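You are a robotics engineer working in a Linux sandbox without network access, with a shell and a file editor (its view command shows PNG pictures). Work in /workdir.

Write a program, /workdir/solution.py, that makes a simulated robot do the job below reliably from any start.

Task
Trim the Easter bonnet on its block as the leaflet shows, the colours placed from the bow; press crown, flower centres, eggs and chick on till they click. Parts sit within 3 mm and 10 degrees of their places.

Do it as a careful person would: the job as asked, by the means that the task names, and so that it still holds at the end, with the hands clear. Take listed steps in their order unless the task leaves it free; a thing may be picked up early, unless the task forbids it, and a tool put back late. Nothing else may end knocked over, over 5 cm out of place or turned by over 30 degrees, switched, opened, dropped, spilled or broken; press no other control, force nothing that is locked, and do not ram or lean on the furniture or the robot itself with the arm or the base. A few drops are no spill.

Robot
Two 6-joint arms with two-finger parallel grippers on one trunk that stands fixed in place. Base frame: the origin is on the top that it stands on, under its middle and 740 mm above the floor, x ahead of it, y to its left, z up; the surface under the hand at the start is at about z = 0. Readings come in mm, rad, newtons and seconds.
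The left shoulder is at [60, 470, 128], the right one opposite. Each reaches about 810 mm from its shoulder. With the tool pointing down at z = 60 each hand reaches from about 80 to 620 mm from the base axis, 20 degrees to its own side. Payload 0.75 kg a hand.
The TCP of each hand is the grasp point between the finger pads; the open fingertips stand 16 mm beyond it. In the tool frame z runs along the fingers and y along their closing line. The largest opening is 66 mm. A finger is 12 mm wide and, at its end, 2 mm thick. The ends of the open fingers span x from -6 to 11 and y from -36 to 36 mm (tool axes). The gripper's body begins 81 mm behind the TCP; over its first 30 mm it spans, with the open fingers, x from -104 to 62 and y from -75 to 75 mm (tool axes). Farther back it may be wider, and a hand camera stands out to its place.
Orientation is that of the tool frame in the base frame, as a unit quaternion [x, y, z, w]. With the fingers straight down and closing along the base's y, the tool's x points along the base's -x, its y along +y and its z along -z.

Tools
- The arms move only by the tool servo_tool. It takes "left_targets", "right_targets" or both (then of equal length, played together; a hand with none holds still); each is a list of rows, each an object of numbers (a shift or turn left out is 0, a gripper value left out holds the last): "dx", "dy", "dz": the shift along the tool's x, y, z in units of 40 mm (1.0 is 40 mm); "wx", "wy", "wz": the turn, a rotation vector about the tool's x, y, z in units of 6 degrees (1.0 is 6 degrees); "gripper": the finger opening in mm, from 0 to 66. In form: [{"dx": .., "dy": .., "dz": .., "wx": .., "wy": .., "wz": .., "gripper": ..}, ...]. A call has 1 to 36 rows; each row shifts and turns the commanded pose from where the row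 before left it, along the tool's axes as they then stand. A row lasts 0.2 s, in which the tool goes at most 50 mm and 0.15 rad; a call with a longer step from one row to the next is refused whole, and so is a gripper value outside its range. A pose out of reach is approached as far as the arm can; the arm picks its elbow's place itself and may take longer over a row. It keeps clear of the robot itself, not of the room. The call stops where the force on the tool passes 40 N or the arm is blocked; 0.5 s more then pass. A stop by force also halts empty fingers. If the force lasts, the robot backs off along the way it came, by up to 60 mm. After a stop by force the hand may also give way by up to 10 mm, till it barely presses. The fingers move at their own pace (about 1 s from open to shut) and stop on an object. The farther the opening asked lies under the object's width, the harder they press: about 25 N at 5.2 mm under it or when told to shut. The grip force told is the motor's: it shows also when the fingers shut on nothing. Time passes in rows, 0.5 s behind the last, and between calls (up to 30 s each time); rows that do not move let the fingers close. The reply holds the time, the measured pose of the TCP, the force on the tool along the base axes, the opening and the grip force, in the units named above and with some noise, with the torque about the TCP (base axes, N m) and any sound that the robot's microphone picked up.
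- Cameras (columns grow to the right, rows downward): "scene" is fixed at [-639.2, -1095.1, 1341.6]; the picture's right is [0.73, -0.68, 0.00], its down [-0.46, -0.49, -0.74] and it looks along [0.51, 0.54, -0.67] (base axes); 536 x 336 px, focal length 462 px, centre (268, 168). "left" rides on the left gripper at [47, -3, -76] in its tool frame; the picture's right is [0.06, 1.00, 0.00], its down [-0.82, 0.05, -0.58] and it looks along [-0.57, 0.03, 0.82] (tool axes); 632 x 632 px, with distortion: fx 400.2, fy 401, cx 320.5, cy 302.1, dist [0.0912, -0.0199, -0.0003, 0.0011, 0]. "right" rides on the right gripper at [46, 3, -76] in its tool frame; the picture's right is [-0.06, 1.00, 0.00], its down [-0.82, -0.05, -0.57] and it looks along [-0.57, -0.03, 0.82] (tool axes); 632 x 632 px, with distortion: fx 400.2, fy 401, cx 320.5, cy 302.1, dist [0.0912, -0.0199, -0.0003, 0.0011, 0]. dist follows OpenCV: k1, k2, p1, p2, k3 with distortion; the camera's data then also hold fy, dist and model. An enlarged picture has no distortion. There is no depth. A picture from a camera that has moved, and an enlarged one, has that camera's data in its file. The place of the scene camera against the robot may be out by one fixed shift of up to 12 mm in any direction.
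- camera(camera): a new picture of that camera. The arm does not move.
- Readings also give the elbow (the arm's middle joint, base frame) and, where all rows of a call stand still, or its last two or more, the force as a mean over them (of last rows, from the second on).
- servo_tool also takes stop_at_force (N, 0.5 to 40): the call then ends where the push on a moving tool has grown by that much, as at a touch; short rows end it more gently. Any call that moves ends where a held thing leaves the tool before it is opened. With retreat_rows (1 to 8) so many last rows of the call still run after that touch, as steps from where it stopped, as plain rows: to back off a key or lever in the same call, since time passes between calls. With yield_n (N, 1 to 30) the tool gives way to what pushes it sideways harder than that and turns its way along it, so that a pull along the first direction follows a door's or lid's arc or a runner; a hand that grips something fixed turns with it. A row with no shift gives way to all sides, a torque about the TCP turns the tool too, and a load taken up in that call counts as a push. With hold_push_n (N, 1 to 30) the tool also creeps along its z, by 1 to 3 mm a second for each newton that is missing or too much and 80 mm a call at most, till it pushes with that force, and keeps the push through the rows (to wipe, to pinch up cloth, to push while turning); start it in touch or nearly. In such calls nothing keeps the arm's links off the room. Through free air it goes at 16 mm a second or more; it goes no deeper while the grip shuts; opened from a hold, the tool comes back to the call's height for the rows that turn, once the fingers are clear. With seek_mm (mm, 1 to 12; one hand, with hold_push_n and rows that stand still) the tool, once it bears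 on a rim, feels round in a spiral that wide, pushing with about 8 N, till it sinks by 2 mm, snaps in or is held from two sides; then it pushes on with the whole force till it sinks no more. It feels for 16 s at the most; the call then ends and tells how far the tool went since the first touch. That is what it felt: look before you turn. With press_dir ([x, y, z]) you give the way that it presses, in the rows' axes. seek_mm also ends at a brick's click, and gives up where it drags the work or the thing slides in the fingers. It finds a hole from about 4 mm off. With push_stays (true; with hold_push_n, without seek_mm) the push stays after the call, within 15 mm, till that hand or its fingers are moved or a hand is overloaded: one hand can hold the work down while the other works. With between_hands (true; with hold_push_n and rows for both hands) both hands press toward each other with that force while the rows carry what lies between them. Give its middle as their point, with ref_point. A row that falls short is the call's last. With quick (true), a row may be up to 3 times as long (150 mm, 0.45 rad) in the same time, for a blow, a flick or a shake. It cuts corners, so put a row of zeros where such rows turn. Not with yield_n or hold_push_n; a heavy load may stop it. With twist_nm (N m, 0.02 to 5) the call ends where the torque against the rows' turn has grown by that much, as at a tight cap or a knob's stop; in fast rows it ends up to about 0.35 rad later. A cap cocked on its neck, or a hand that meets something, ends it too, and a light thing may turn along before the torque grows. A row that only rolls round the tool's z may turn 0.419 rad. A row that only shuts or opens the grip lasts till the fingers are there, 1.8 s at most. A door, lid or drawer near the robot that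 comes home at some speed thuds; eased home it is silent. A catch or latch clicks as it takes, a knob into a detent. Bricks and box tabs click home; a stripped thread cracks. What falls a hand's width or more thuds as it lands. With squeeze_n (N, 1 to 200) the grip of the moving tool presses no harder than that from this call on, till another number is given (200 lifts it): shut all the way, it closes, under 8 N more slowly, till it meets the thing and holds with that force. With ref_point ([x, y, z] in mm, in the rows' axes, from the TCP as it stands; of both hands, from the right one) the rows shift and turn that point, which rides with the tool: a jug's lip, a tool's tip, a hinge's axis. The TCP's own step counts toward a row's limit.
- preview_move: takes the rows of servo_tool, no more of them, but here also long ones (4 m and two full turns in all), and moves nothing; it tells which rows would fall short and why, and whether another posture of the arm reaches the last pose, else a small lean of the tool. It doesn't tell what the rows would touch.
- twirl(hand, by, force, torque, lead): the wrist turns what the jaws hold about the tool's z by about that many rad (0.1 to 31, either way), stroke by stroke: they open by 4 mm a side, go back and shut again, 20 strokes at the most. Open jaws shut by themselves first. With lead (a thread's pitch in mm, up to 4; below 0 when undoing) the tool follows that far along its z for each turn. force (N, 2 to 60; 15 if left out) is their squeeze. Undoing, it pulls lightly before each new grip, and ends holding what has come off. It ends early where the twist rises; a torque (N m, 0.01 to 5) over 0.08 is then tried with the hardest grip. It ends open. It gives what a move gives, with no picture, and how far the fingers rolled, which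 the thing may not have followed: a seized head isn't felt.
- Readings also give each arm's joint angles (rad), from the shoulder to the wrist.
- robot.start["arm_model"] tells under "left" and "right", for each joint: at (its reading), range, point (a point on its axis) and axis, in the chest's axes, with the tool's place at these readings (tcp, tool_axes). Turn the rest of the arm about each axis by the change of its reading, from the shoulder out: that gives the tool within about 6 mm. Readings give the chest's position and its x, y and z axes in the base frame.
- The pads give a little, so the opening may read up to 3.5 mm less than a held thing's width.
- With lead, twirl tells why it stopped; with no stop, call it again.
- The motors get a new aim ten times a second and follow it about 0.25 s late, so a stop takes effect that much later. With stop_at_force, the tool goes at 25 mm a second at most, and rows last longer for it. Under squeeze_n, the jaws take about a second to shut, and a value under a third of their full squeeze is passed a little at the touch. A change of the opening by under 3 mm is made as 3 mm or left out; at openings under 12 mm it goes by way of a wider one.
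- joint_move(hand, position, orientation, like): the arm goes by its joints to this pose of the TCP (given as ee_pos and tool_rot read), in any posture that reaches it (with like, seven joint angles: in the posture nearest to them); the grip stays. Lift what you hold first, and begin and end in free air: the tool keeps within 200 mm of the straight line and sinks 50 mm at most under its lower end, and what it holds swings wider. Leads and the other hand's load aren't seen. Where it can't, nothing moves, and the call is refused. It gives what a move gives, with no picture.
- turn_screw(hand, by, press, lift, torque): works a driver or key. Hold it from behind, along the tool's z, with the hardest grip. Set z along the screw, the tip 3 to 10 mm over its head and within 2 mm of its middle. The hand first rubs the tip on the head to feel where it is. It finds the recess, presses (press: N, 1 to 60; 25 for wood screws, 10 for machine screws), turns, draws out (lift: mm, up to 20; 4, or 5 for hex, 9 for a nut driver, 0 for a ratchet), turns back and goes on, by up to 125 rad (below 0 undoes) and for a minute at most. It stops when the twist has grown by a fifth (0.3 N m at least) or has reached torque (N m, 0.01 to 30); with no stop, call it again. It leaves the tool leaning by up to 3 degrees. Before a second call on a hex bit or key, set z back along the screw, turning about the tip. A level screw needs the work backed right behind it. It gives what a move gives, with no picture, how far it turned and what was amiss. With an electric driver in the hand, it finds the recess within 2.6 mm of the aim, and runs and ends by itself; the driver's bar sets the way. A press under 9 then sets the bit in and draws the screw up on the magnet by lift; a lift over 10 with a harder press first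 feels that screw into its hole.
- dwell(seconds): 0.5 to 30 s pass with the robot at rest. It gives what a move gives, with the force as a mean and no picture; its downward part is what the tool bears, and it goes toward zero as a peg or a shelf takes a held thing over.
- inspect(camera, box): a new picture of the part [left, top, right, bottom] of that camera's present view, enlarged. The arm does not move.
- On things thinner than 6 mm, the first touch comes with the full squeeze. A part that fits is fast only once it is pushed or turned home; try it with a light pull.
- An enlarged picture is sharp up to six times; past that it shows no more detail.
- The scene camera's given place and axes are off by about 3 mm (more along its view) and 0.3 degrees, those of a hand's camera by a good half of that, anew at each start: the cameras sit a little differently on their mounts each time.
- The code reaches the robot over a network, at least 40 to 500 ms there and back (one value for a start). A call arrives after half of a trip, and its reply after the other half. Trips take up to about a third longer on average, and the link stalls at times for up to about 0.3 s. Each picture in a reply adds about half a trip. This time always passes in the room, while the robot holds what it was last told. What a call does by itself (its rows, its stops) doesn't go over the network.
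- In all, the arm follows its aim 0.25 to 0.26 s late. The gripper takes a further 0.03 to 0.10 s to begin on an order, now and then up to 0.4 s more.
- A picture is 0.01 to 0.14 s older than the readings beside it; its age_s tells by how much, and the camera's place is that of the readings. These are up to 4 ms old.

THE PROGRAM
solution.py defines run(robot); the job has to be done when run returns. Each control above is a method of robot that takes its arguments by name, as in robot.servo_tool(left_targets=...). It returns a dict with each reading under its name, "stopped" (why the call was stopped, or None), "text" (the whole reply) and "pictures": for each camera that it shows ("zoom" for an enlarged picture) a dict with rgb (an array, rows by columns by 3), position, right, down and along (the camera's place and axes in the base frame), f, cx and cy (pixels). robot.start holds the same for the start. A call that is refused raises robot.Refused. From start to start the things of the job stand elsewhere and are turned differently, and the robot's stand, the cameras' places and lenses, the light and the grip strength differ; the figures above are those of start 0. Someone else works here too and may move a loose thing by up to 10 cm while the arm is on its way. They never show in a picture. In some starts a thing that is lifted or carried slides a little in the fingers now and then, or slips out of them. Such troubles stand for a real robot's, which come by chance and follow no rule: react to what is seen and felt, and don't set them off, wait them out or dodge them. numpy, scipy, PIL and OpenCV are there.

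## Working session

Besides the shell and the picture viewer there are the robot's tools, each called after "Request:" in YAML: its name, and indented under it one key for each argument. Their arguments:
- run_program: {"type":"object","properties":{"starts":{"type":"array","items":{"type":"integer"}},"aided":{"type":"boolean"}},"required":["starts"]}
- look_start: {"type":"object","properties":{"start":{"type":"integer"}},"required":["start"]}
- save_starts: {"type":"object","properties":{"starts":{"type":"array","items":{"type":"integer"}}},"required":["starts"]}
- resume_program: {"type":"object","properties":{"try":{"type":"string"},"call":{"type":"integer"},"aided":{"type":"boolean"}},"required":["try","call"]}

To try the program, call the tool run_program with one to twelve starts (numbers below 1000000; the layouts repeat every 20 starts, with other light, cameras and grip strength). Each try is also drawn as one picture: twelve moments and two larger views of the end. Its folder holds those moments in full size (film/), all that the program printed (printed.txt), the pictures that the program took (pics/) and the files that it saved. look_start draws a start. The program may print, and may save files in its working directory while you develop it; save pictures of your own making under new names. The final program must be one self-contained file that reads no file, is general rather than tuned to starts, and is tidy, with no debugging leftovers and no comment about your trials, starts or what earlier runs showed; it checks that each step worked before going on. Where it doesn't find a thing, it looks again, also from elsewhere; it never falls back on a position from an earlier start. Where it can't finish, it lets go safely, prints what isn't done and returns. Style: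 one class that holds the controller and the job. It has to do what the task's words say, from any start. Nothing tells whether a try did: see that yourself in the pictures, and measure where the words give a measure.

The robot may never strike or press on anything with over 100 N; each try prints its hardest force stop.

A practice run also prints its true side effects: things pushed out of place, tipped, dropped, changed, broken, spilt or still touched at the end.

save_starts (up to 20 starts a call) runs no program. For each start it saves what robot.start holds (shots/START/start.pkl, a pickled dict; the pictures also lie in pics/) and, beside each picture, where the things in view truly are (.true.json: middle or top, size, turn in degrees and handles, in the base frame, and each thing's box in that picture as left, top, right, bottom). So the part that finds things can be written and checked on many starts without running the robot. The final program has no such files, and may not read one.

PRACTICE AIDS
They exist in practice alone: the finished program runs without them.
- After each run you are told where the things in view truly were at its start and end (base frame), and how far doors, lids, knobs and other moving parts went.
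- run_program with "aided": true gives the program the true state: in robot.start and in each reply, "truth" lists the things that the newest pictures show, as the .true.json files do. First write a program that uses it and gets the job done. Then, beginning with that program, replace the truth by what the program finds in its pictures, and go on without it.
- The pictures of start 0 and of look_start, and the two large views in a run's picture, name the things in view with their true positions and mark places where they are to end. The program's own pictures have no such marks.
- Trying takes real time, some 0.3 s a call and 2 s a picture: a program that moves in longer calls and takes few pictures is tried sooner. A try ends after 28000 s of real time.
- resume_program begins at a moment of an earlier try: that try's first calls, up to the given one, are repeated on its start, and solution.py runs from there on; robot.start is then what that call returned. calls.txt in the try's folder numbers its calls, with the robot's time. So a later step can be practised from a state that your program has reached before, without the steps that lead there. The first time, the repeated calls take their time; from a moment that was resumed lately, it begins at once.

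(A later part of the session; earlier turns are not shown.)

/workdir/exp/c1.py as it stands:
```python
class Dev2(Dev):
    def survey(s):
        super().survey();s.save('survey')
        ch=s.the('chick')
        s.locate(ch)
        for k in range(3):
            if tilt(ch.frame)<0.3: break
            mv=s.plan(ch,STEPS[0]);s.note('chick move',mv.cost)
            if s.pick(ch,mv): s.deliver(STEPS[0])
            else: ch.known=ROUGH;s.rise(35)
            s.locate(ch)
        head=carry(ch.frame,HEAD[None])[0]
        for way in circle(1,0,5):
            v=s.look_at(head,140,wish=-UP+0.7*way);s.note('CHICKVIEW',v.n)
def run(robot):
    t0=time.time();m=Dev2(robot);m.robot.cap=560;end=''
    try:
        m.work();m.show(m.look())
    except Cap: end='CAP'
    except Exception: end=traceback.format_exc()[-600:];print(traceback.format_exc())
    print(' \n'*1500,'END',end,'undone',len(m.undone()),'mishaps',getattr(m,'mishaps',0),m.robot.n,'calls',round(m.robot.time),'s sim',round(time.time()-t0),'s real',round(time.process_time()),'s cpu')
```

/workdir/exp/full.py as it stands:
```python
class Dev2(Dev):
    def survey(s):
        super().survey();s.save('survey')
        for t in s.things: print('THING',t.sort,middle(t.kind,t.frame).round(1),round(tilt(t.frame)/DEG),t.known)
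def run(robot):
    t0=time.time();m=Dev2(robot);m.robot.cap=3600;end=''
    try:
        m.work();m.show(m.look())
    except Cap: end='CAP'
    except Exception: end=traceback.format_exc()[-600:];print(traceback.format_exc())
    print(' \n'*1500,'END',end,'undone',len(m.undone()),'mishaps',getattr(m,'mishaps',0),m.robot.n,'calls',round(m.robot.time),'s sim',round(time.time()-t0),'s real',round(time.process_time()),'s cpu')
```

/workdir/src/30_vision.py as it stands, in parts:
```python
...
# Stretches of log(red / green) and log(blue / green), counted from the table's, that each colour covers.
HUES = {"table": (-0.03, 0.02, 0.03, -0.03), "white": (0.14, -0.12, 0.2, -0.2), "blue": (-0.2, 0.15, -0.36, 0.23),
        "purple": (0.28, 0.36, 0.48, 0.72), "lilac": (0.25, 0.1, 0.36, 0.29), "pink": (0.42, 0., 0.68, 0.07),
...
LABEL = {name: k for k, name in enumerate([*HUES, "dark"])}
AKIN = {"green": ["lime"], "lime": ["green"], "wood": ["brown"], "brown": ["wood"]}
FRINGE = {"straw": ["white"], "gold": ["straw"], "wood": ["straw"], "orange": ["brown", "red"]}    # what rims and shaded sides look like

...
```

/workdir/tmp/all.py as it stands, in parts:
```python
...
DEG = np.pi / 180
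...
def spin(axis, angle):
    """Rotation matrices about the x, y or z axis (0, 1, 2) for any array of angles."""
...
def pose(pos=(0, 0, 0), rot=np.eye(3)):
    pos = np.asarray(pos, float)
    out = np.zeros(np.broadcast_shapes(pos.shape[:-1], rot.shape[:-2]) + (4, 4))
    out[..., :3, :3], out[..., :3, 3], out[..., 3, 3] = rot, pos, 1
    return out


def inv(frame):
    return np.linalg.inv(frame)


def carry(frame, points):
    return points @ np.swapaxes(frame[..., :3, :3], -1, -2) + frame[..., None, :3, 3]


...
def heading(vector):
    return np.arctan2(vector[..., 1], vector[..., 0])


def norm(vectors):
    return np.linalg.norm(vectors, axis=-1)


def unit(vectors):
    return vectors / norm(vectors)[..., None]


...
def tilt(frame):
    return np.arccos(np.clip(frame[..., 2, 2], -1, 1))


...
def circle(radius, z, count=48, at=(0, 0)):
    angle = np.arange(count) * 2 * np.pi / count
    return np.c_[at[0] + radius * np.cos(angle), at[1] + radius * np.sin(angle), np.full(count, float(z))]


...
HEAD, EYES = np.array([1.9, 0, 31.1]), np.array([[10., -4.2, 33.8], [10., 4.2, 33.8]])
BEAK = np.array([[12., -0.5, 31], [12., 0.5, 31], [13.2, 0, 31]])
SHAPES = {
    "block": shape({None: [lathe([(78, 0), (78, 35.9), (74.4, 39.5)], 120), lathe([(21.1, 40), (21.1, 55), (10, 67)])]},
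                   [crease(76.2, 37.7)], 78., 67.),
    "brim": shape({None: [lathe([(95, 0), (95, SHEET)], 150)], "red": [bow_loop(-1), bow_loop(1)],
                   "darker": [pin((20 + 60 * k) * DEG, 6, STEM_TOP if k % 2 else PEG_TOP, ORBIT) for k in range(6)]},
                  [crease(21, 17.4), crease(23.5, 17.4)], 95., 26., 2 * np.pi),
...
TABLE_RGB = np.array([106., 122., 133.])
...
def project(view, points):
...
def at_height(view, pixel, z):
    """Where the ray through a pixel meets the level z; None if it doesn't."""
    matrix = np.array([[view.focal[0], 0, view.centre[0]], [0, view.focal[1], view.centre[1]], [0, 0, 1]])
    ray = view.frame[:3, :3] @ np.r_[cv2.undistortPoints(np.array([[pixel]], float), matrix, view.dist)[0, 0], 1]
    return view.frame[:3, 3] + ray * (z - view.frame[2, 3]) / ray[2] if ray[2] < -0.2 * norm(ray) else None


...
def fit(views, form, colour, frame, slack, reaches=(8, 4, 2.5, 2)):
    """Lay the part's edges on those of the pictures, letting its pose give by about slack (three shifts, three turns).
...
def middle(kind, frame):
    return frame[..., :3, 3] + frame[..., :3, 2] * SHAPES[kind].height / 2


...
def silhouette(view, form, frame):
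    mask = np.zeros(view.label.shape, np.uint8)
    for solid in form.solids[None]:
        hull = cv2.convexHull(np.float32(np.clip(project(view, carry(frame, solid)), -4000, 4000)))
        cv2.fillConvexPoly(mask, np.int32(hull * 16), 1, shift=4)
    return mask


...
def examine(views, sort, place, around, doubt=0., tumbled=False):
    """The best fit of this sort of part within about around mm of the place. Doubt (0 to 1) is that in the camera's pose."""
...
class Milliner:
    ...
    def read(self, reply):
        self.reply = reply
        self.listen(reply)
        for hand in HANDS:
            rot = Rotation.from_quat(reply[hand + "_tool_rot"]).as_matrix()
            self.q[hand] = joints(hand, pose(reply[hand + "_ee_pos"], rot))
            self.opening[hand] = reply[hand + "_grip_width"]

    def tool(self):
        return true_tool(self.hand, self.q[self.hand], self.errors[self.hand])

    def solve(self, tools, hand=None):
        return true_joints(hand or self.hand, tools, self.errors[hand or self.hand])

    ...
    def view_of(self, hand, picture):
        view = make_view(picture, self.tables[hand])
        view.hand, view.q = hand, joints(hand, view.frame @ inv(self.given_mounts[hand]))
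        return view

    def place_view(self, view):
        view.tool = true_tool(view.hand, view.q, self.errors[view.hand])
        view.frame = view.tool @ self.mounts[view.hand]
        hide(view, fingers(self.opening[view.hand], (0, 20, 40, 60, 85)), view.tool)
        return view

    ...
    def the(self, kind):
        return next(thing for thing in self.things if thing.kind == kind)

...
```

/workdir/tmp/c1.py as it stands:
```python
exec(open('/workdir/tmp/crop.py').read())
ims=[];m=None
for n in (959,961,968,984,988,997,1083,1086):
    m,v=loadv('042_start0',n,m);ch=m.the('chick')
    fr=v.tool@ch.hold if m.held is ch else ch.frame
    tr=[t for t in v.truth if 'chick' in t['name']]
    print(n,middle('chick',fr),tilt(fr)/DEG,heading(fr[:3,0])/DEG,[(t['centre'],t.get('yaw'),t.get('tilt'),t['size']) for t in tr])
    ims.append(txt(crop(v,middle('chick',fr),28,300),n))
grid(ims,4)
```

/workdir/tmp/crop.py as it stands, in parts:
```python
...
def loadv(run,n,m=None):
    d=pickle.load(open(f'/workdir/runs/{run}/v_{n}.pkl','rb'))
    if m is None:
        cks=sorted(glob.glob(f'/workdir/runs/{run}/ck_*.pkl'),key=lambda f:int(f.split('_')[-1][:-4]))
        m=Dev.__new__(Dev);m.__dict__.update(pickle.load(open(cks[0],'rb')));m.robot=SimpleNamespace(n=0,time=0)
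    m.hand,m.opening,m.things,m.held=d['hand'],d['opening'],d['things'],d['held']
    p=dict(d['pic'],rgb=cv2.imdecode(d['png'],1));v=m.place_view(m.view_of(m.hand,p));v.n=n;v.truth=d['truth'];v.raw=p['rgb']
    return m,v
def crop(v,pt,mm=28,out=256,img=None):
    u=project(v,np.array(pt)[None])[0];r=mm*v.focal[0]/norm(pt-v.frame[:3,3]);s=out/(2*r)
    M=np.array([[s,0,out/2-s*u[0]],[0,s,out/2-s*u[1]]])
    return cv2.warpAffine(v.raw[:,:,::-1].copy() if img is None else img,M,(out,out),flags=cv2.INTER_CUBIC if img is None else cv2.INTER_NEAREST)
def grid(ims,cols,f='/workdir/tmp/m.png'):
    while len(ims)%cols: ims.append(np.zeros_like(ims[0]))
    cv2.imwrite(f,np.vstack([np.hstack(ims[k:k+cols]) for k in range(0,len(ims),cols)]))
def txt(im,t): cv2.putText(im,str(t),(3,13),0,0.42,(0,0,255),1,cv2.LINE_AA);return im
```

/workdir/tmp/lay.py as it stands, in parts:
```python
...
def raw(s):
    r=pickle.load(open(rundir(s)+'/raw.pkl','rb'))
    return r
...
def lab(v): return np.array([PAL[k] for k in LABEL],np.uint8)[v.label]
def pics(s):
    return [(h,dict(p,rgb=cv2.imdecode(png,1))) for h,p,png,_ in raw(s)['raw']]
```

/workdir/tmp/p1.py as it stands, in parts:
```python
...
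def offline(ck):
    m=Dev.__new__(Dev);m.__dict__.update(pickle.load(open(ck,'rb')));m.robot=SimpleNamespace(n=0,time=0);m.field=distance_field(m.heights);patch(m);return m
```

```bash
cd /workdir; sed -i "s/' \\\\n'\*1500/' '*3100/" exp/full.py exp/c1.py; grep -n "3100" exp/full.py | cut -c1-60; grep -v '^ *$' runs/049_start0/printed.txt | cut -c1-190 | head -70
```

```text
11:    print(' '*3100,'END',end,'undone',len(m.undone()),'mi
[54 134s r] checkpoint survey
[59 177s l] inspect ('chick', 'gold') 0.74 0.99 0.73 [388.44 418.97  11.96] 95 -1.42
[59 177s l] plan [13.42]
[59 177s l] chick move 13.42
[62 192s l] refit chick 0.83 0.99 [ 0.44 -0.78  0.61 -0.35 -0.06 -0.41] 0.99 95
[64 195s l] settled 0 [-0.   -0.28 -2.02]
[65 195s l] refit chick 0.82 0.99 [-0.12  0.35  0.15 -0.15  0.15  0.11] 0.99 95
[68 199s l] refit chick 0.83 0.98 [ 0.11 -0.06 -0.45 -0.08  0.03 -0.13] 0.99 95
[70 204s l] gripped chick -0.25 21.8 2.9 [ 0.45 -0.19  0.14]
[72 206s l] hold 0.89 0.98 [ 0.99 -0.04 -0.34  0.07  0.11 -0.48] 21.9
[72 206s l] plan [10.79]
[75 217s l] hold 0.81 0.98 [ 0.03  0.01 -0.13 -0.08  0.04  0.03] 21.8
[77 220s l] settled 0 [ 0.01  0.02 -3.41]
[79 223s l] put 0.04 [-0.59  0.11  0.1  -0.59 -0.58 -0.41]
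[87 245s l] inspect ('chick', 'gold') 0.69 0.97 0.67 [350.31 120.18  19.62] 7 -1.18
[87 245s l] face 2 0.12 101.84
[89 252s l] face 3 0.59 -92.1
[91 256s l] CHICKVIEW 91
[93 260s l] CHICKVIEW 93
[97 277s l] CHICKVIEW 97
[99 282s l] CHICKVIEW 99
[101 288s l] CHICKVIEW 101
[107 309s l] inspect ('egg', 'blue') 0.33 0.64 0.21 [ 229.45 -115.76   11.44] 107 -0.59
[109 313s l] sweep ('egg', 'blue')
[112 322s l] sweep ('egg', 'blue') ('egg', np.float64(0.46), array([ 229., -116.,   -1.]), 125)
[116 340s r] sweep ('egg', 'blue') ('egg', np.float64(0.52), array([ 230., -116.,   10.]), 95) ('egg', np.float64(0.51), array([ 230., -115.,    9.]), 96)
[121 354s r] inspect ('egg', 'blue') 0.5 0.77 0.39 [ 229.41 -114.56    8.39] 98 -3.82
[121 354s r] plan [  inf 26.69 22.84 27.83]
[121 354s r] move (('brim', 'straw'), None) ('egg', 'blue') 22.84 right False 14.31 100.0 [ 229.41 -114.56    8.39] 97.85
[123 364s r] refit egg 0.43 0.78 [ 0.17 -1.23  1.03  0.08 -0.    2.99] 0.97 98
[129 378s r] inspect ('egg', 'blue') 0.43 0.76 0.32 [ 229.82 -115.72    8.23] 94 -4.22
[131 381s r] sweep ('egg', 'blue') ('egg', np.float64(0.56), array([ 227., -115.,    2.]), 93) ('egg', np.float64(0.53), array([ 228., -115.,    3.]), 92)
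[133 385s r] route 876 864
[136 396s r] inspect ('egg', 'blue') 0.34 0.74 0.25 [ 229.39 -114.82    8.62] 100 -3.59
[141 409s r] inspect ('egg', 'blue') 0.41 0.76 0.31 [ 229.11 -114.9     8.47] 91 -4.16
[144 419s r] sweep ('egg', 'blue') ('egg', np.float64(0.51), array([ 231., -114.,    8.]), 93) ('egg', np.float64(0.54), array([ 231., -115.,   10.]), 102)
[146 426s r] sweep ('egg', 'blue')
[149 440s r] sweep ('egg', 'blue')
[154 459s l] sweep ('egg', 'blue')
[157 469s l] sweep ('egg', 'blue')
[160 482s r] sweep ('egg', 'blue') ('egg', np.float64(0.41), array([ 230., -116.,   10.]), 97)
[163 494s r] sweep ('egg', 'blue') ('egg', np.float64(0.51), array([ 229., -114.,    7.]), 99) ('egg', np.float64(0.47), array([ 229., -113.,    7.]), 99)
[166 506s r] sweep ('egg', 'blue')
[168 509s r] sweep ('egg', 'blue') ('egg', np.float64(0.45), array([ 230., -116.,    9.]), 89) ('egg', np.float64(0.48), array([ 230., -116.,   10.]), 87)
[170 512s r] sweep ('egg', 'blue') ('egg', np.float64(0.52), array([ 230., -115.,    6.]), 96) ('egg', np.float64(0.51), array([ 230., -116.,    9.]), 91)
[172 520s r] sweep ('egg', 'blue') ('egg', np.float64(0.55), array([ 231., -116.,    7.]), 98) ('egg', np.float64(0.55), array([ 230., -116.,    9.]), 101)
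[175 530s r] sweep ('egg', 'blue') ('egg', np.float64(0.42), array([ 224., -113.,    8.]), 132)
[177 538s r] sweep ('egg', 'blue')
[179 541s r] sweep ('egg', 'blue') ('egg', np.float64(0.48), array([ 224., -116.,    3.]), 89) ('egg', np.float64(0.52), array([ 220., -114.,   -1.]), 75)
[182 556s r] sweep ('egg', 'blue')
 END CAP undone 20 mishaps 0 183 calls 561 s sim 445 s real 69 s cpu
```

```bash
cd /workdir; grep -v '^ *$' runs/049_start15/printed.txt | cut -c1-170 | grep -v "settled\|refit\|face" | head -70
```

```text
[54 137s r] checkpoint survey
[59 180s l] inspect ('chick', 'gold') 0.72 0.99 0.71 [389.42 299.56  10.97] 95 -2.41
[59 180s l] plan [13.12]
[59 180s l] chick move 13.12
[69 199s l] gripped chick 0.45 21.8 2.5 [-0.25 -0.16  0.95]
[71 202s l] hold 0.84 0.98 [ 0.85 -0.08 -0.2   0.1   0.55 -0.25] 21.6
[71 202s l] plan [10.41]
[74 214s l] hold 0.79 0.98 [ 0.1   0.01 -0.12 -0.04  0.87  0.04] 21.6
[77 220s l] put -0.23 [ 1.52  0.88 -0.17 -0.63 -0.87  0.25]
[85 241s l] inspect ('chick', 'gold') 0.67 0.95 0.63 [397.11 210.47  18.65] 2 -1.62
[90 258s l] CHICKVIEW 90
[92 263s l] CHICKVIEW 92
[94 268s l] CHICKVIEW 94
[97 283s l] CHICKVIEW 97
[99 287s l] CHICKVIEW 99
[105 309s r] inspect ('centre', 'gold') 0.61 0.98 0.57 [431.13   8.02   4.36] 99 -4.79
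[105 309s r] plan [  inf 62.77   inf   inf]
[105 309s r] move (('brim', 'straw'), None) ('centre', 'gold') 62.77 right False 9.36 86.0 [431.13   8.02   4.36] 99.36
[114 346s r] inspect ('centre', 'gold') 0.58 0.97 0.55 [432.14   8.61   4.73] 89 -3.28
[114 346s r] plan [inf inf inf inf]
[114 346s r] move (('brim', 'straw'), None) ('centre', 'gold') inf [432.14   8.61   4.73] 88.68
[114 346s r] nudge 6.01 [432.14   8.61   4.73] right [-33.5  -58.02   0.  ] 45.0
[128 392s r] inspect ('centre', 'gold') 0.5 0.98 0.47 [400.49 -29.54   6.1 ] 87 -1.85
[128 392s r] plan [inf 48. inf inf]
[128 392s r] move (('brim', 'straw'), None) ('centre', 'gold') 48.0 right False 23.15 86.0 [400.49 -29.54   6.1 ] 87.32
[148 435s r] gripped centre 0.14 25.6 31.3 [2.86 0.37 1.77]
[150 437s r] hold 0.84 0.99 [-0.33  1.   -2.13  0.18  2.03  1.87] 25.6
[150 437s r] plan [  inf 20.77   inf   inf]
[150 437s r] route 387 364
[152 447s r] hold 0.88 0.97 [ 0.13 -0.07 -0.29 -0.04  0.6   0.11] 25.6
[155 452s r] put -0.89 [ 1.8   0.98 -0.61  1.09 -0.57 -0.28]
[158 458s r] in_place brim [-122.98  215.7   -41.01    0.17   -0.03   -0.69]
[158 458s r] move (('brim', 'straw'), None) ('brim', 'straw') 3.08 left True 0.18 0.0 [231.82 259.9   12.99] 0.18
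[170 490s l] gripped brim -0.98 46.8 30.9 [ 0.56 -0.45 -0.89]
[172 492s l] hold 0.89 0.99 [-0.21  0.01 -0.04 -0.02  0.01  0.13] 46.8
[174 498s l] hold 0.86 0.91 [-0.02  0.   -0.05  0.06  0.03  0.01] 46.8
[177 502s l] hold 0.89 0.91 [-0.    0.01 -0.02 -0.07  0.02 -0.  ] 46.8
[184 511s l] hold 0.89 0.92 [ 0.02  0.01 -0.06 -0.01  0.04 -0.  ] 46.8
[184 511s l] entered [-0.69  1.44 -1.12 -0.3  -0.43  0.15] [2.1, -4.3, 1.1]
[187 515s l] lowered 0.74 [-0.08  0.7   0.74 -0.87 -0.78  0.05] [-1.3, 0.2, 6.3]
[190 521s l] DONE (('brim', 'straw'), None)
[190 521s l] checkpoint 
[192 523s l] review 0.99 221.0 [-0.03  1.41 -0.31  0.02 -0.03 -7.78]
[192 523s l] bonnet 0.99 222.0 [ 0.    0.01 -0.   -0.02  0.    7.74] 40.69
[192 523s l] in_place crown [136.    50.61 -43.75   0.1    0.05   1.29]
[192 523s l] move (('crown', 'straw'), None) ('crown', 'straw') 2.44 left True 0.11 0.03 [490.78  96.22  25.94] 0.11
[205 542s l] gripped crown -2.68 53.6 31.6 [-1.6   1.85 -2.77]
[207 545s l] hold 0.98 0.97 [-1.32 -0.1  -0.52  0.1  -0.1   1.15] 53.6
[207 545s l] route 220 212
[209 549s l] hold 0.96 0.97 [-0.01 -0.07  0.04  0.01  0.02  0.12] 53.4
[209 549s l] bonnet 0.95 63.0 [ 0.25  0.04 -0.35  0.17  0.1  -0.02] 40.34
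[212 553s l] hold 0.85 0.97 [-0.02 -0.03 -0.02  0.03  0.    0.38] 53.4
[212 553s l] bonnet 0.83 103.0 [ 0.29  0.11  0.03 -0.11  0.16 -0.12] 40.37
 END CAP undone 19 mishaps 0 216 calls 561 s sim 452 s real 64 s cpu
```

```bash
cd /workdir; cat > tmp/e1.py <<'E'
exec(open('/workdir/tmp/crop.py').read())
run=sys.argv[1];sort=tuple(sys.argv[2].split(','));ims=[];m=None
for n in map(int,sys.argv[3:]):
    m,v=loadv(run,n,m)
    sight=v.frame[:3,2]
    th=min((t for t in m.things if t.sort==sort),key=lambda t:-1 if t is m.held else norm(project(v,middle(t.kind,t.frame)[None])[0]-[316,200]))
    fr=v.tool@th.hold if m.held is th else th.frame;c=middle(th.kind,fr);mm=max(SHAPES[th.kind].radius,SHAPES[th.kind].height/2)*1.8
    d=cv2.imread(f'/workdir/runs/{run}/d_{n}.jpg')
    ims+=[txt(crop(v,c,mm,200),n),crop(v,c,mm,200,lab(v)),crop(v,c,mm,200,d) if d is not None else np.zeros((200,200,3),np.uint8)]
grid(ims,6)
E
ls runs/049_start0/d_1[0-4]*.jpg | tr '\n' ' '; python tmp/e1.py 049_start0 egg,blue 105 107 118 121 123 127 129 136
```

```text
runs/049_start0/d_104.jpg runs/049_start0/d_107.jpg runs/049_start0/d_109.jpg runs/049_start0/d_112.jpg runs/049_start0/d_116.jpg runs/049_start0/d_118.jpg runs/049_start0/d_121.jpg runs/049_start0/d_123.jpg runs/049_start0/d_126.jpg runs/049_start0/d_129.jpg runs/049_start0/d_131.jpg runs/049_start0/d_133.jpg runs/049_start0/d_136.jpg runs/049_start0/d_138.jpg runs/049_start0/d_141.jpg runs/049_start0/d_144.jpg runs/049_start0/d_146.jpg runs/049_start0/d_149.jpg Traceback (most recent call last):
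  File "/workdir/tmp/e1.py", line 4, in <module>
    m,v=loadv(run,n,m)
        ~~~~~^^^^^^^^^
  File "<string>", line 3, in loadv
FileNotFoundError: [Errno 2] No such file or directory: '/workdir/runs/049_start0/v_105.pkl'
```

View /workdir/tmp/m.png

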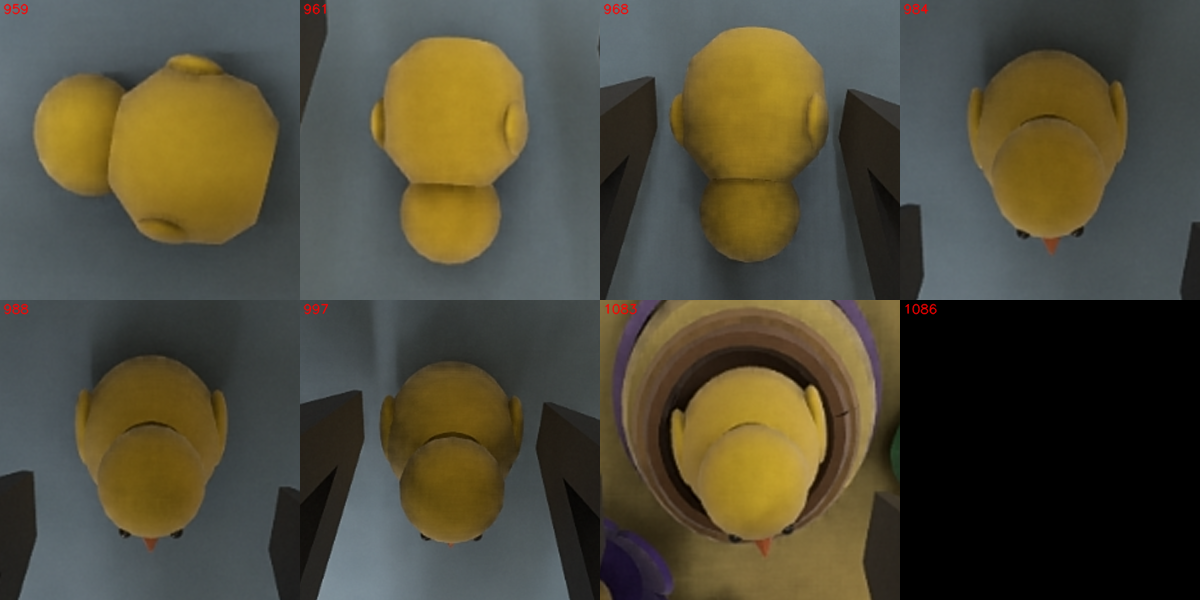

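```bash
cd /workdir; python tmp/e1.py 049_start0 egg,blue 104 107 118 121 123 126 129 136
```

```text
(no output)
```

View /workdir/tmp/m.png

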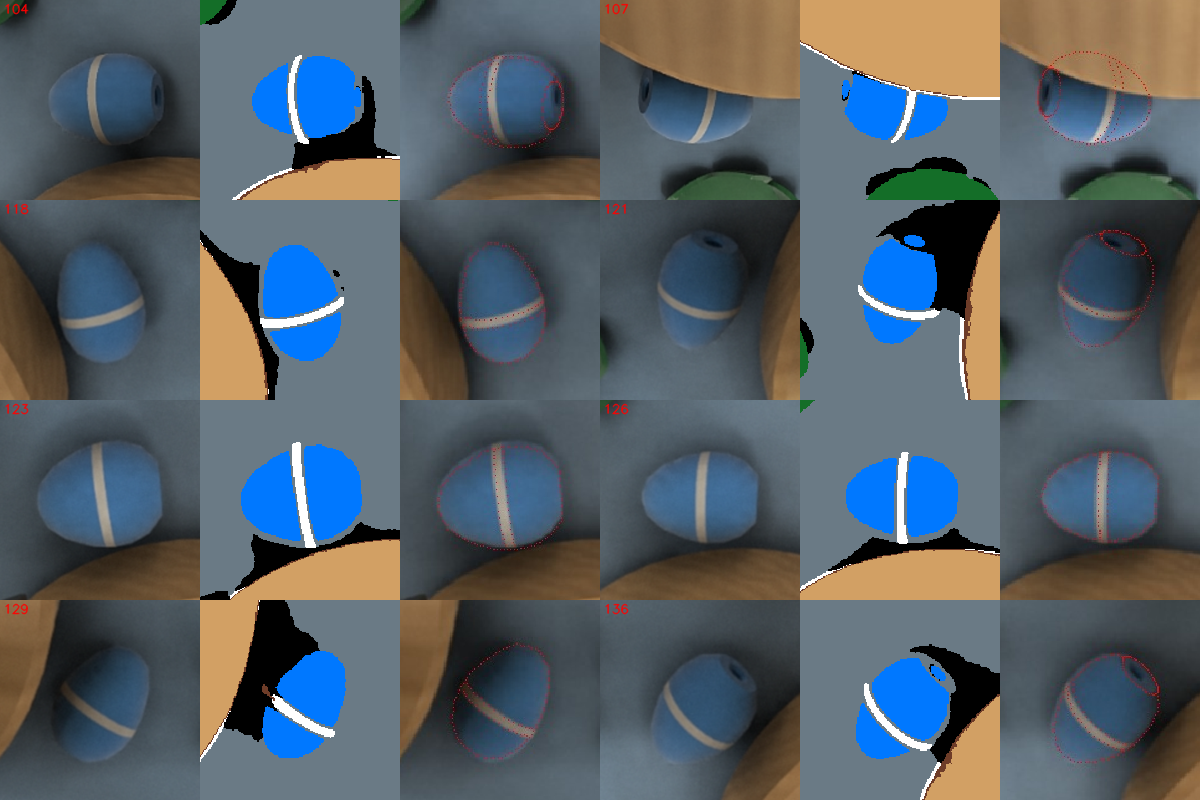

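```bash
cd /workdir; cat > tmp/e2.py <<'E'
exec(open('/workdir/tmp/crop.py').read())
m=None
def chroma(v):
    log=np.log(cv2.GaussianBlur(v.rgb,(0,0),0.7)+8)-np.float32(np.log(TABLE_RGB+8));return np.dstack([log[...,0]-log[...,1],log[...,2]-log[...,1],log.mean(2)])
for n in (104,118,123,126):
    m,v=loadv('049_start0',n,m);th=[t for t in m.things if t.sort==('egg','blue')][0]
    f=examine([v],th.sort,np.r_[middle('egg',th.frame)[:2],0],20);C=chroma(v)
    sil=silhouette(v,SHAPES['egg'],f.frame);d=cv2.distanceTransform(sil,cv2.DIST_L2,5)-cv2.distanceTransform(1-sil,cv2.DIST_L2,5)
    print(n,round(f.share,2),round(f.filled,2))
    for k in (-8,-4,-2,-1,1,2,3,4,6,10):
        sel=(np.abs(d-k)<0.6)&(C[...,1]>-0.1);u=C[sel][:,:2]@unit(np.array([-0.8,0.6]))
        print('   ',k,np.percentile(u,[5,25,50,75,95]),np.median(C[sel],0))
for s in range(0,20,2):
    m=offline(f'/workdir/tmp/ck{s}.pkl');U=[]
    for h,p in pics(s)[::3]:
        v=m.place_view(m.view_of(h,p));C=chroma(v);sel=cv2.erode(np.uint8(v.label==0),np.ones((9,9)))>0
        U.append(C[sel][:,:2]@unit(np.array([-0.8,0.6])))
    print(s,np.percentile(np.concatenate(U),[1,50,90,99,99.9]))
E
python tmp/e2.py
```

```text
104 0.45 0.77
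    -8 [-0.06 -0.03  0.01  0.02  0.03] [ 0.    0.01 -0.32]
    -4 [-0.06 -0.    0.02  0.02  0.06] [-0.    0.02 -0.38]
    -2 [-0.    0.02  0.02  0.04  0.17] [-0.01  0.03 -0.42]
    -1 [0.01 0.03 0.04 0.08 0.16] [-0.01  0.05 -0.41]
    1 [-0.03  0.05  0.07  0.11  0.19] [-0.03  0.07 -0.35]
    2 [-0.03  0.08  0.11  0.15  0.23] [-0.06  0.1  -0.32]
    3 [0.01 0.12 0.14 0.19 0.25] [-0.09  0.12 -0.3 ]
    4 [0.07 0.15 0.17 0.21 0.26] [-0.11  0.13 -0.3 ]
    6 [0.06 0.21 0.23 0.27 0.32] [-0.16  0.16 -0.27]
    10 [0.11 0.27 0.31 0.34 0.39] [-0.23  0.19 -0.25]
118 0.52 0.74
    -8 [-0.04 -0.02 -0.01  0.    0.01] [ 0.01 -0.   -0.6 ]
    -4 [-0.06 -0.02 -0.01  0.    0.01] [ 0.01  0.   -0.7 ]
    -2 [-0.04 -0.02  0.    0.02  0.03] [ 0.    0.01 -0.7 ]
    -1 [-0.04 -0.    0.02  0.04  0.06] [-0.    0.03 -0.66]
    1 [-0.06  0.02  0.05  0.08  0.11] [-0.02  0.06 -0.56]
    2 [-0.03  0.05  0.08  0.12  0.15] [-0.04  0.08 -0.52]
    3 [0.01 0.09 0.14 0.17 0.19] [-0.08  0.11 -0.49]
    4 [0.05 0.13 0.17 0.19 0.22] [-0.11  0.13 -0.47]
    6 [0.07 0.2  0.23 0.25 0.27] [-0.17  0.16 -0.42]
    10 [0.09 0.28 0.3  0.31 0.33] [-0.23  0.18 -0.37]
123 0.32 0.77
    -8 [-0.06 -0.04 -0.02 -0.    0.  ] [ 0.02 -0.01 -0.57]
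    -4 [-0.06 -0.04 -0.02  0.02  0.03] [ 0.02 -0.   -0.57]
    -2 [-0.07 -0.03  0.01  0.05  0.08] [ 0.01  0.02 -0.48]
    -1 [-0.06 -0.03  0.04  0.09  0.12] [-0.01  0.05 -0.43]
    1 [-0.05 -0.02  0.09  0.14  0.17] [-0.05  0.08 -0.38]
    2 [-0.05 -0.02  0.12  0.17  0.22] [-0.08  0.11 -0.37]
    3 [-0.03 -0.    0.16  0.19  0.25] [-0.1   0.12 -0.35]
    4 [-0.03  0.02  0.18  0.21  0.28] [-0.12  0.13 -0.34]
    6 [0.01 0.09 0.22 0.24 0.31] [-0.16  0.15 -0.3 ]
    10 [0.14 0.2  0.28 0.3  0.34] [-0.21  0.18 -0.26]
126 0.47 0.74
    -8 [-0.07 -0.03 -0.01 -0.    0.01] [ 0.01 -0.01 -0.37]
    -4 [-0.04 -0.02 -0.01  0.    0.01] [ 0.01  0.   -0.45]
    -2 [-0.02 -0.01  0.    0.01  0.05] [ 0.01  0.01 -0.48]
    -1 [-0.02  0.    0.02  0.04  0.11] [-0.01  0.03 -0.45]
    1 [-0.01  0.03  0.05  0.09  0.17] [-0.02  0.05 -0.37]
    2 [-0.05  0.06  0.09  0.14  0.22] [-0.05  0.08 -0.3 ]
    3 [0.05 0.1  0.13 0.17 0.25] [-0.09  0.11 -0.26]
    4 [0.09 0.14 0.16 0.2  0.28] [-0.11  0.13 -0.25]
    6 [0.14 0.2  0.22 0.25 0.32] [-0.17  0.16 -0.23]
    10 [0.05 0.28 0.29 0.31 0.35] [-0.23  0.18 -0.2 ]
0 [-0.08  0.    0.02  0.03  0.04]
2 [-0.09 -0.    0.01  0.02  0.03]
4 [-0.06  0.    0.02  0.03  0.03]
6 [-0.07 -0.    0.02  0.03  0.04]
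8 [-0.07 -0.    0.01  0.02  0.03]
10 [-0.09 -0.    0.01  0.03  0.03]
12 [-0.08  0.01  0.03  0.04  0.05]
14 [-0.08 -0.    0.01  0.02  0.03]
16 [-0.07 -0.    0.01  0.02  0.03]
18 [-0.04  0.    0.02  0.03  0.04]
```

```bash
cd /workdir; python - <<'E'
s=open('src/30_vision.py').read()
s=s.replace('"blue": (-0.2, 0.15, -0.36, 0.23)','"blue": (-0.085, 0.09, -0.36, 0.23)')
s=s.replace('''FRINGE = {"straw": ["white"], "gold": ["straw"], "wood": ["straw"], "orange": ["brown", "red"]}    # what rims and shaded sides look like''',
'''# What rims, stripes and shaded sides look like.
FRINGE = {"straw": ["white"], "gold": ["straw"], "wood": ["straw"], "orange": ["brown", "red", "white"], "blue": ["white"],
          "lime": ["white"]}''')
open('src/30_vision.py','w').write(s)
E
cat > tmp/e3.py <<'E'
exec(open('/workdir/tmp/crop.py').read())
m=None
for n in (104,118,121,123,126,129,136):
    m,v=loadv('049_start0',n,m);th=[t for t in m.things if t.sort==('egg','blue')][0]
    f=examine([v],th.sort,np.r_[middle('egg',th.frame)[:2],0],20)
    print(n,round(f.share,2),round(f.filled,2),middle('egg',f.frame),tilt(f.frame)/DEG)
for s in range(0,20):
    m=offline(f'/workdir/tmp/ck{s}.pkl');U={'left':[],'right':[]}
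    for h,p in pics(s)[::2]:
        v=m.place_view(m.view_of(h,p));U[h].append((v.label[:200]==LABEL['blue']).mean())
    print(s,[round(100*np.median(u),2) for u in U.values()],end='; ')
E
python tmp/e3.py;  grep -v '^ *$' runs/049_start15/printed.txt | cut -c1-170 | sed -n '/^\[105 /,/^\[150 /p'
```

```text
104 0.82 0.91 [ 228.91 -115.93   11.63] 97.7814638421829
118 0.77 0.9 [ 230.59 -115.7    10.93] 98.17791656895747
121 0.73 0.89 [ 228.5  -115.69   11.04] 98.00910804718659
123 0.9 0.9 [ 229.42 -116.5    10.73] 97.98512990135536
126 0.93 0.88 [ 229.36 -116.48   10.91] 98.05972264111882
129 0.84 0.91 [ 230.1  -115.5    10.92] 98.52522565780176
136 0.58 0.86 [ 228.5  -115.86   11.03] 98.47742562807181
0 [np.float64(0.0), np.float64(0.0)]; 1 [np.float64(0.0), np.float64(0.04)]; 2 [np.float64(0.0), np.float64(0.0)]; 3 [np.float64(0.0), np.float64(0.0)]; 4 [np.float64(0.0), np.float64(0.87)]; 5 [np.float64(0.0), np.float64(0.0)]; 6 [np.float64(0.0), np.float64(0.0)]; 7 [np.float64(0.0), np.float64(0.0)]; 8 [np.float64(0.0), np.float64(0.0)]; 9 [np.float64(0.0), np.float64(0.0)]; 10 [np.float64(0.0), np.float64(0.0)]; 11 [np.float64(0.0), np.float64(0.0)]; 12 [np.float64(0.02), np.float64(0.0)]; 13 [np.float64(0.0), np.float64(0.0)]; 14 [np.float64(0.0), np.float64(0.0)]; 15 [np.float64(0.0), np.float64(0.89)]; 16 [np.float64(0.0), np.float64(0.0)]; 17 [np.float64(0.0), np.float64(0.02)]; 18 [np.float64(0.0), np.float64(0.0)]; 19 [np.float64(0.0), np.float64(0.03)]; [105 309s r] inspect ('centre', 'gold') 0.61 0.98 0.57 [431.13   8.02   4.36] 99 -4.79
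[105 309s r] plan [  inf 62.77   inf   inf]
[105 309s r] move (('brim', 'straw'), None) ('centre', 'gold') 62.77 right False 9.36 86.0 [431.13   8.02   4.36] 99.36
[108 328s r] refit centre 0.26 0.48 [-1.01 -2.55  0.26  0.13 -0.09  1.99] 0.99 100
[114 346s r] inspect ('centre', 'gold') 0.58 0.97 0.55 [432.14   8.61   4.73] 89 -3.28
[114 346s r] plan [inf inf inf inf]
[114 346s r] move (('brim', 'straw'), None) ('centre', 'gold') inf [432.14   8.61   4.73] 88.68
[114 346s r] nudge 6.01 [432.14   8.61   4.73] right [-33.5  -58.02   0.  ] 45.0
[119 365s r] settled 1 [-0.79  0.26 -0.22]
[128 392s r] inspect ('centre', 'gold') 0.5 0.98 0.47 [400.49 -29.54   6.1 ] 87 -1.85
[128 392s r] plan [inf 48. inf inf]
[128 392s r] move (('brim', 'straw'), None) ('centre', 'gold') 48.0 right False 23.15 86.0 [400.49 -29.54   6.1 ] 87.32
[131 406s r] refit centre 0.78 0.98 [-1.72  0.18 -0.77  0.02  0.01  2.73] 0.99 87
[140 427s r] settled 6 [-1.36  0.82 -0.95]
[141 427s r] refit centre 0.76 0.99 [ 0.   -0.13 -0.35 -0.04 -0.09 -0.21] 0.99 87
[147 433s r] refit centre 0.74 0.99 [-0.26  0.46  0.26  0.    0.1   0.34] 0.99 87
[148 435s r] gripped centre 0.14 25.6 31.3 [2.86 0.37 1.77]
[150 437s r] hold 0.84 0.99 [-0.33  1.   -2.13  0.18  2.03  1.87] 25.6
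```

```bash
cd /workdir; grep -h "face\|inspect ('chick" runs/049_start{0,2,5,12,15,18}/printed.txt | cut -c1-120; cat > tmp/c2.py <<'E'
exec(open('/workdir/tmp/crop.py').read())
import re
ims=[]
for s in (0,2,5,12,15,18):
    run=f'049_start{s}';m=None
    ns=[int(x) for x in re.findall(r'CHICKVIEW (\d+)',open(f'runs/{run}/printed.txt').read())]
    V=[]
    for n in ns: m,v=loadv(run,n,m);V.append(v)
    ch=m.the('chick');tr=[t for t in V[-1].truth if 'chick' in t['name']][0]
    print(s,heading(ch.frame[:3,0])/DEG,tr['yaw']-90,tilt(ch.frame)/DEG)
    if s in(0,5,18):
      for v in V:
        im=v.raw[:,:,::-1].copy();c=carry(ch.frame,HEAD[None])[0]
        cr=crop(v,c,20,240);u=project(v,c[None])[0];sc=240/(2*20*v.focal[0]/norm(c-v.frame[:3,3]))
        for p in project(v,carry(ch.frame,np.vstack([EYES,BEAK]))): cv2.circle(cr,tuple(np.int32((p-u)*sc+120)),1,(255,255,0),-1)
        ims.append(txt(cr,v.n))
grid(ims,5)
E
python tmp/c2.py
```

```text
[59 177s l] inspect ('chick', 'gold') 0.74 0.99 0.73 [388.44 418.97  11.96] 95 -1.42
[87 245s l] inspect ('chick', 'gold') 0.69 0.97 0.67 [350.31 120.18  19.62] 7 -1.18
[87 245s l] face 2 0.12 101.84
[89 252s l] face 3 0.59 -92.1
[59 186s l] inspect ('chick', 'gold') 0.69 0.99 0.67 [425.11 310.7   10.74] 97 -2.46
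[90 261s l] inspect ('chick', 'gold') 0.66 0.95 0.62 [185.85 180.48  17.96] 4 -2.51
[90 261s l] face 2 0.52 -129.89
[93 278s l] face 3 0.62 -129.89
[59 179s l] inspect ('chick', 'gold') 0.74 0.98 0.73 [344.22 483.52  11.2 ] 94 -2.27
[86 242s l] inspect ('chick', 'gold') 0.73 0.96 0.67 [467.43 554.42  18.28] 6 -2.49
[86 242s l] face 2 0.64 115.7
[88 247s l] face 3 0.69 116.77
[59 192s l] inspect ('chick', 'gold') 0.73 0.99 0.72 [354.95 465.6   11.34] 96 -1.93
[87 263s l] inspect ('chick', 'gold') 0.71 0.96 0.68 [440.67 538.9   18.98] 10 -2.1
[87 263s l] face 2 0.65 82.55
[89 269s l] face 3 0.73 82.4
[59 180s l] inspect ('chick', 'gold') 0.72 0.99 0.71 [389.42 299.56  10.97] 95 -2.41
[85 241s l] inspect ('chick', 'gold') 0.67 0.95 0.63 [397.11 210.47  18.65] 2 -1.62
[85 241s l] face 2 0.7 46.21
[87 247s l] face 3 0.79 46.21
[59 211s l] inspect ('chick', 'gold') 0.73 0.99 0.73 [397.43 675.19  11.9 ] 95 -1.43
[90 295s l] inspect ('chick', 'gold') 0.69 0.96 0.65 [426.18 358.69  18.55] 12 -2.69
[90 295s l] face 2 0.52 -79.62
[92 303s l] face 3 0.53 -80.55
0 -92.10359937474865 -89.0 6.468168785915845
2 -129.89378254682197 -136.0 3.4237734933735355
5 116.76690682091181 -242.0 3.382853020517661
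12 82.40367371289224 84.0 5.911608935487192
15 46.21058550572969 45.0 2.2900182422617767
18 -80.54942429030201 -79.0 9.777316351673642
```

View /workdir/tmp/m.png

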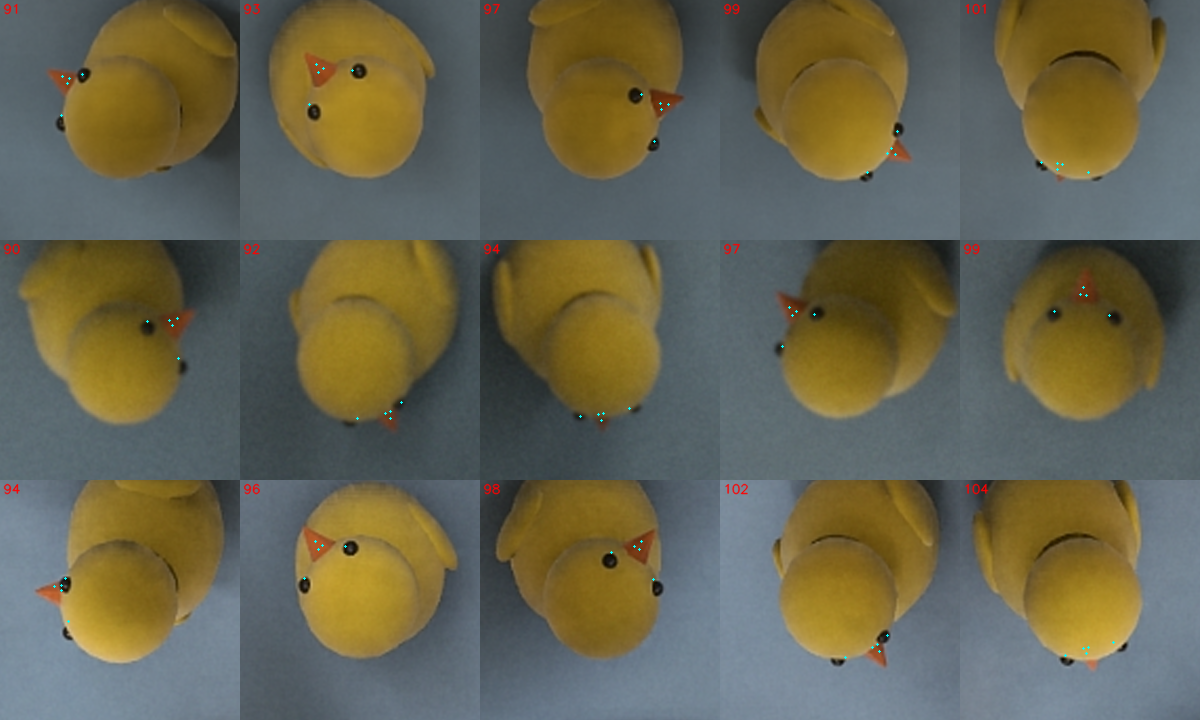

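```bash
cd /workdir; cat > tmp/c3.py <<'E'
exec(open('/workdir/tmp/crop.py').read())
import re
rays={'eye':[],'tip':[],'beak':[]}
def ray(v,f,u):
    p=at_height(v,u,0);o=carry(inv(f),np.array([v.frame[:3,3],p]));return o[0],unit(o[1]-o[0])
R=[]
for s in (0,2,5,12,15,18):
    run=f'049_start{s}';m=None
    for n in [int(x) for x in re.findall(r'CHICKVIEW (\d+)',open(f'runs/{run}/printed.txt').read())]:
        m,v=loadv(run,n,m);ch=m.the('chick');tr=[t for t in v.truth if 'chick' in t['name']][0]
        f=pose(carry(ch.frame,HEAD[None])[0],spin(2,(tr['yaw']-90)*DEG))@pose(-HEAD)
        r=fit([v],SHAPES['chick'],'gold',f,[5,5,2,.02,.02,.01],(8,4,2.5,2));f=r.frame
        front=f[:3,0]@unit(v.frame[:3,3]-f[:3,3])
        if front<-0.2: continue
        sc=v.focal[0]/norm(v.frame[:3,3]-carry(f,HEAD[None])[0])
        yy,xx=np.mgrid[:632,:632];G=np.dstack([xx,yy])
        for k,e in enumerate(EYES):
            u=project(v,carry(f,e[None]))[0];near=norm(G-u)<3*sc;red=v.rgb[...,0]
            dark=near&(red<red[near].min()+0.3*(np.percentile(red[near],70)-red[near].min()))
            o,d=ray(v,f,G[dark].mean(0));M=[1,-1,1] if k==0 else [1,1,1];rays['eye'].append((o*M,d*M));R.append(np.sqrt(dark.sum()/np.pi)/sc)
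        u=project(v,carry(f,BEAK[2:]))[0];b=(norm(G-u)<5*sc)&(np.log((v.rgb[...,0]+8)/(v.rgb[...,1]+8))>0.42)
        if b.sum()>10:
            rays['beak'].append(ray(v,f,G[b].mean(0)));h=project(v,carry(f,np.array([[8,0,31.]])))[0]
            if front<0.3: rays['tip'].append(ray(v,f,G[b][norm(G[b]-h).argmax()]))
            print(s,n,round(r.share,2),round(front,2),np.bincount(v.label[b],minlength=15)[[6,7,8,9,11]],round(b.sum()/sc**2,1))
for k,r in rays.items():
    o,d=map(np.array,zip(*r));A=np.eye(3)-d[:,:,None]*d[:,None,:];p=np.linalg.solve(A.sum(0),(A@o[...,None]).sum(0))[:,0]
    print(k,len(o),p,np.median(norm((A@(o-p)[...,None])[...,0])))
print(np.median(R))
E
python tmp/c3.py
```

```text
0 91 0.73 -0.05 [ 0 50 11  3  0] 7.6
0 93 0.7 0.4 [  0 124   0   2   0] 15.8
0 97 0.65 0.26 [ 0 93  6  1  0] 12.0
0 99 0.62 -0.15 [ 0 26 13  3  0] 5.2
2 95 0.65 0.26 [ 0 96  0  6  0] 12.2
2 97 0.69 0.39 [  0 115   0   5   0] 14.2
2 101 0.72 -0.11 [ 0 35 13  2  0] 6.0
2 105 0.72 -0.17 [ 0 20  9  2  0] 3.7
5 90 0.7 0.26 [ 0 82 10  5  0] 11.7
5 97 0.6 0.15 [ 0 57 12  3  0] 8.9
5 99 0.7 0.3 [  0 116   0   3   0] 14.5
12 91 0.74 0.01 [ 0 43 15  3  0] 7.3
12 98 0.75 0.35 [  0 132   0   1   0] 15.9
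12 100 0.61 0.25 [  0 114   0   8   0] 14.8
15 94 0.7 -0.07 [ 0 43 13  1  0] 6.9
15 97 0.68 0.33 [  0 140   0   3   0] 16.3
15 99 0.66 0.18 [ 0 84  9  2  0] 11.4
18 94 0.65 -0.1 [ 0 35 12  2  0] 5.9
18 96 0.65 0.23 [ 0 91  0 13  0] 12.5
18 98 0.71 0.36 [  0 105   0   7   0] 13.4
18 102 0.63 -0.15 [ 0 21  9  4  0] 4.2
eye 42 [ 9.99  4.71 34.21] 0.21818798313535542
tip 16 [14.88 -0.04 29.91] 0.21778577704200902
beak 21 [12.7   0.01 30.27] 0.2514144689522719
0.9064158994848355
```

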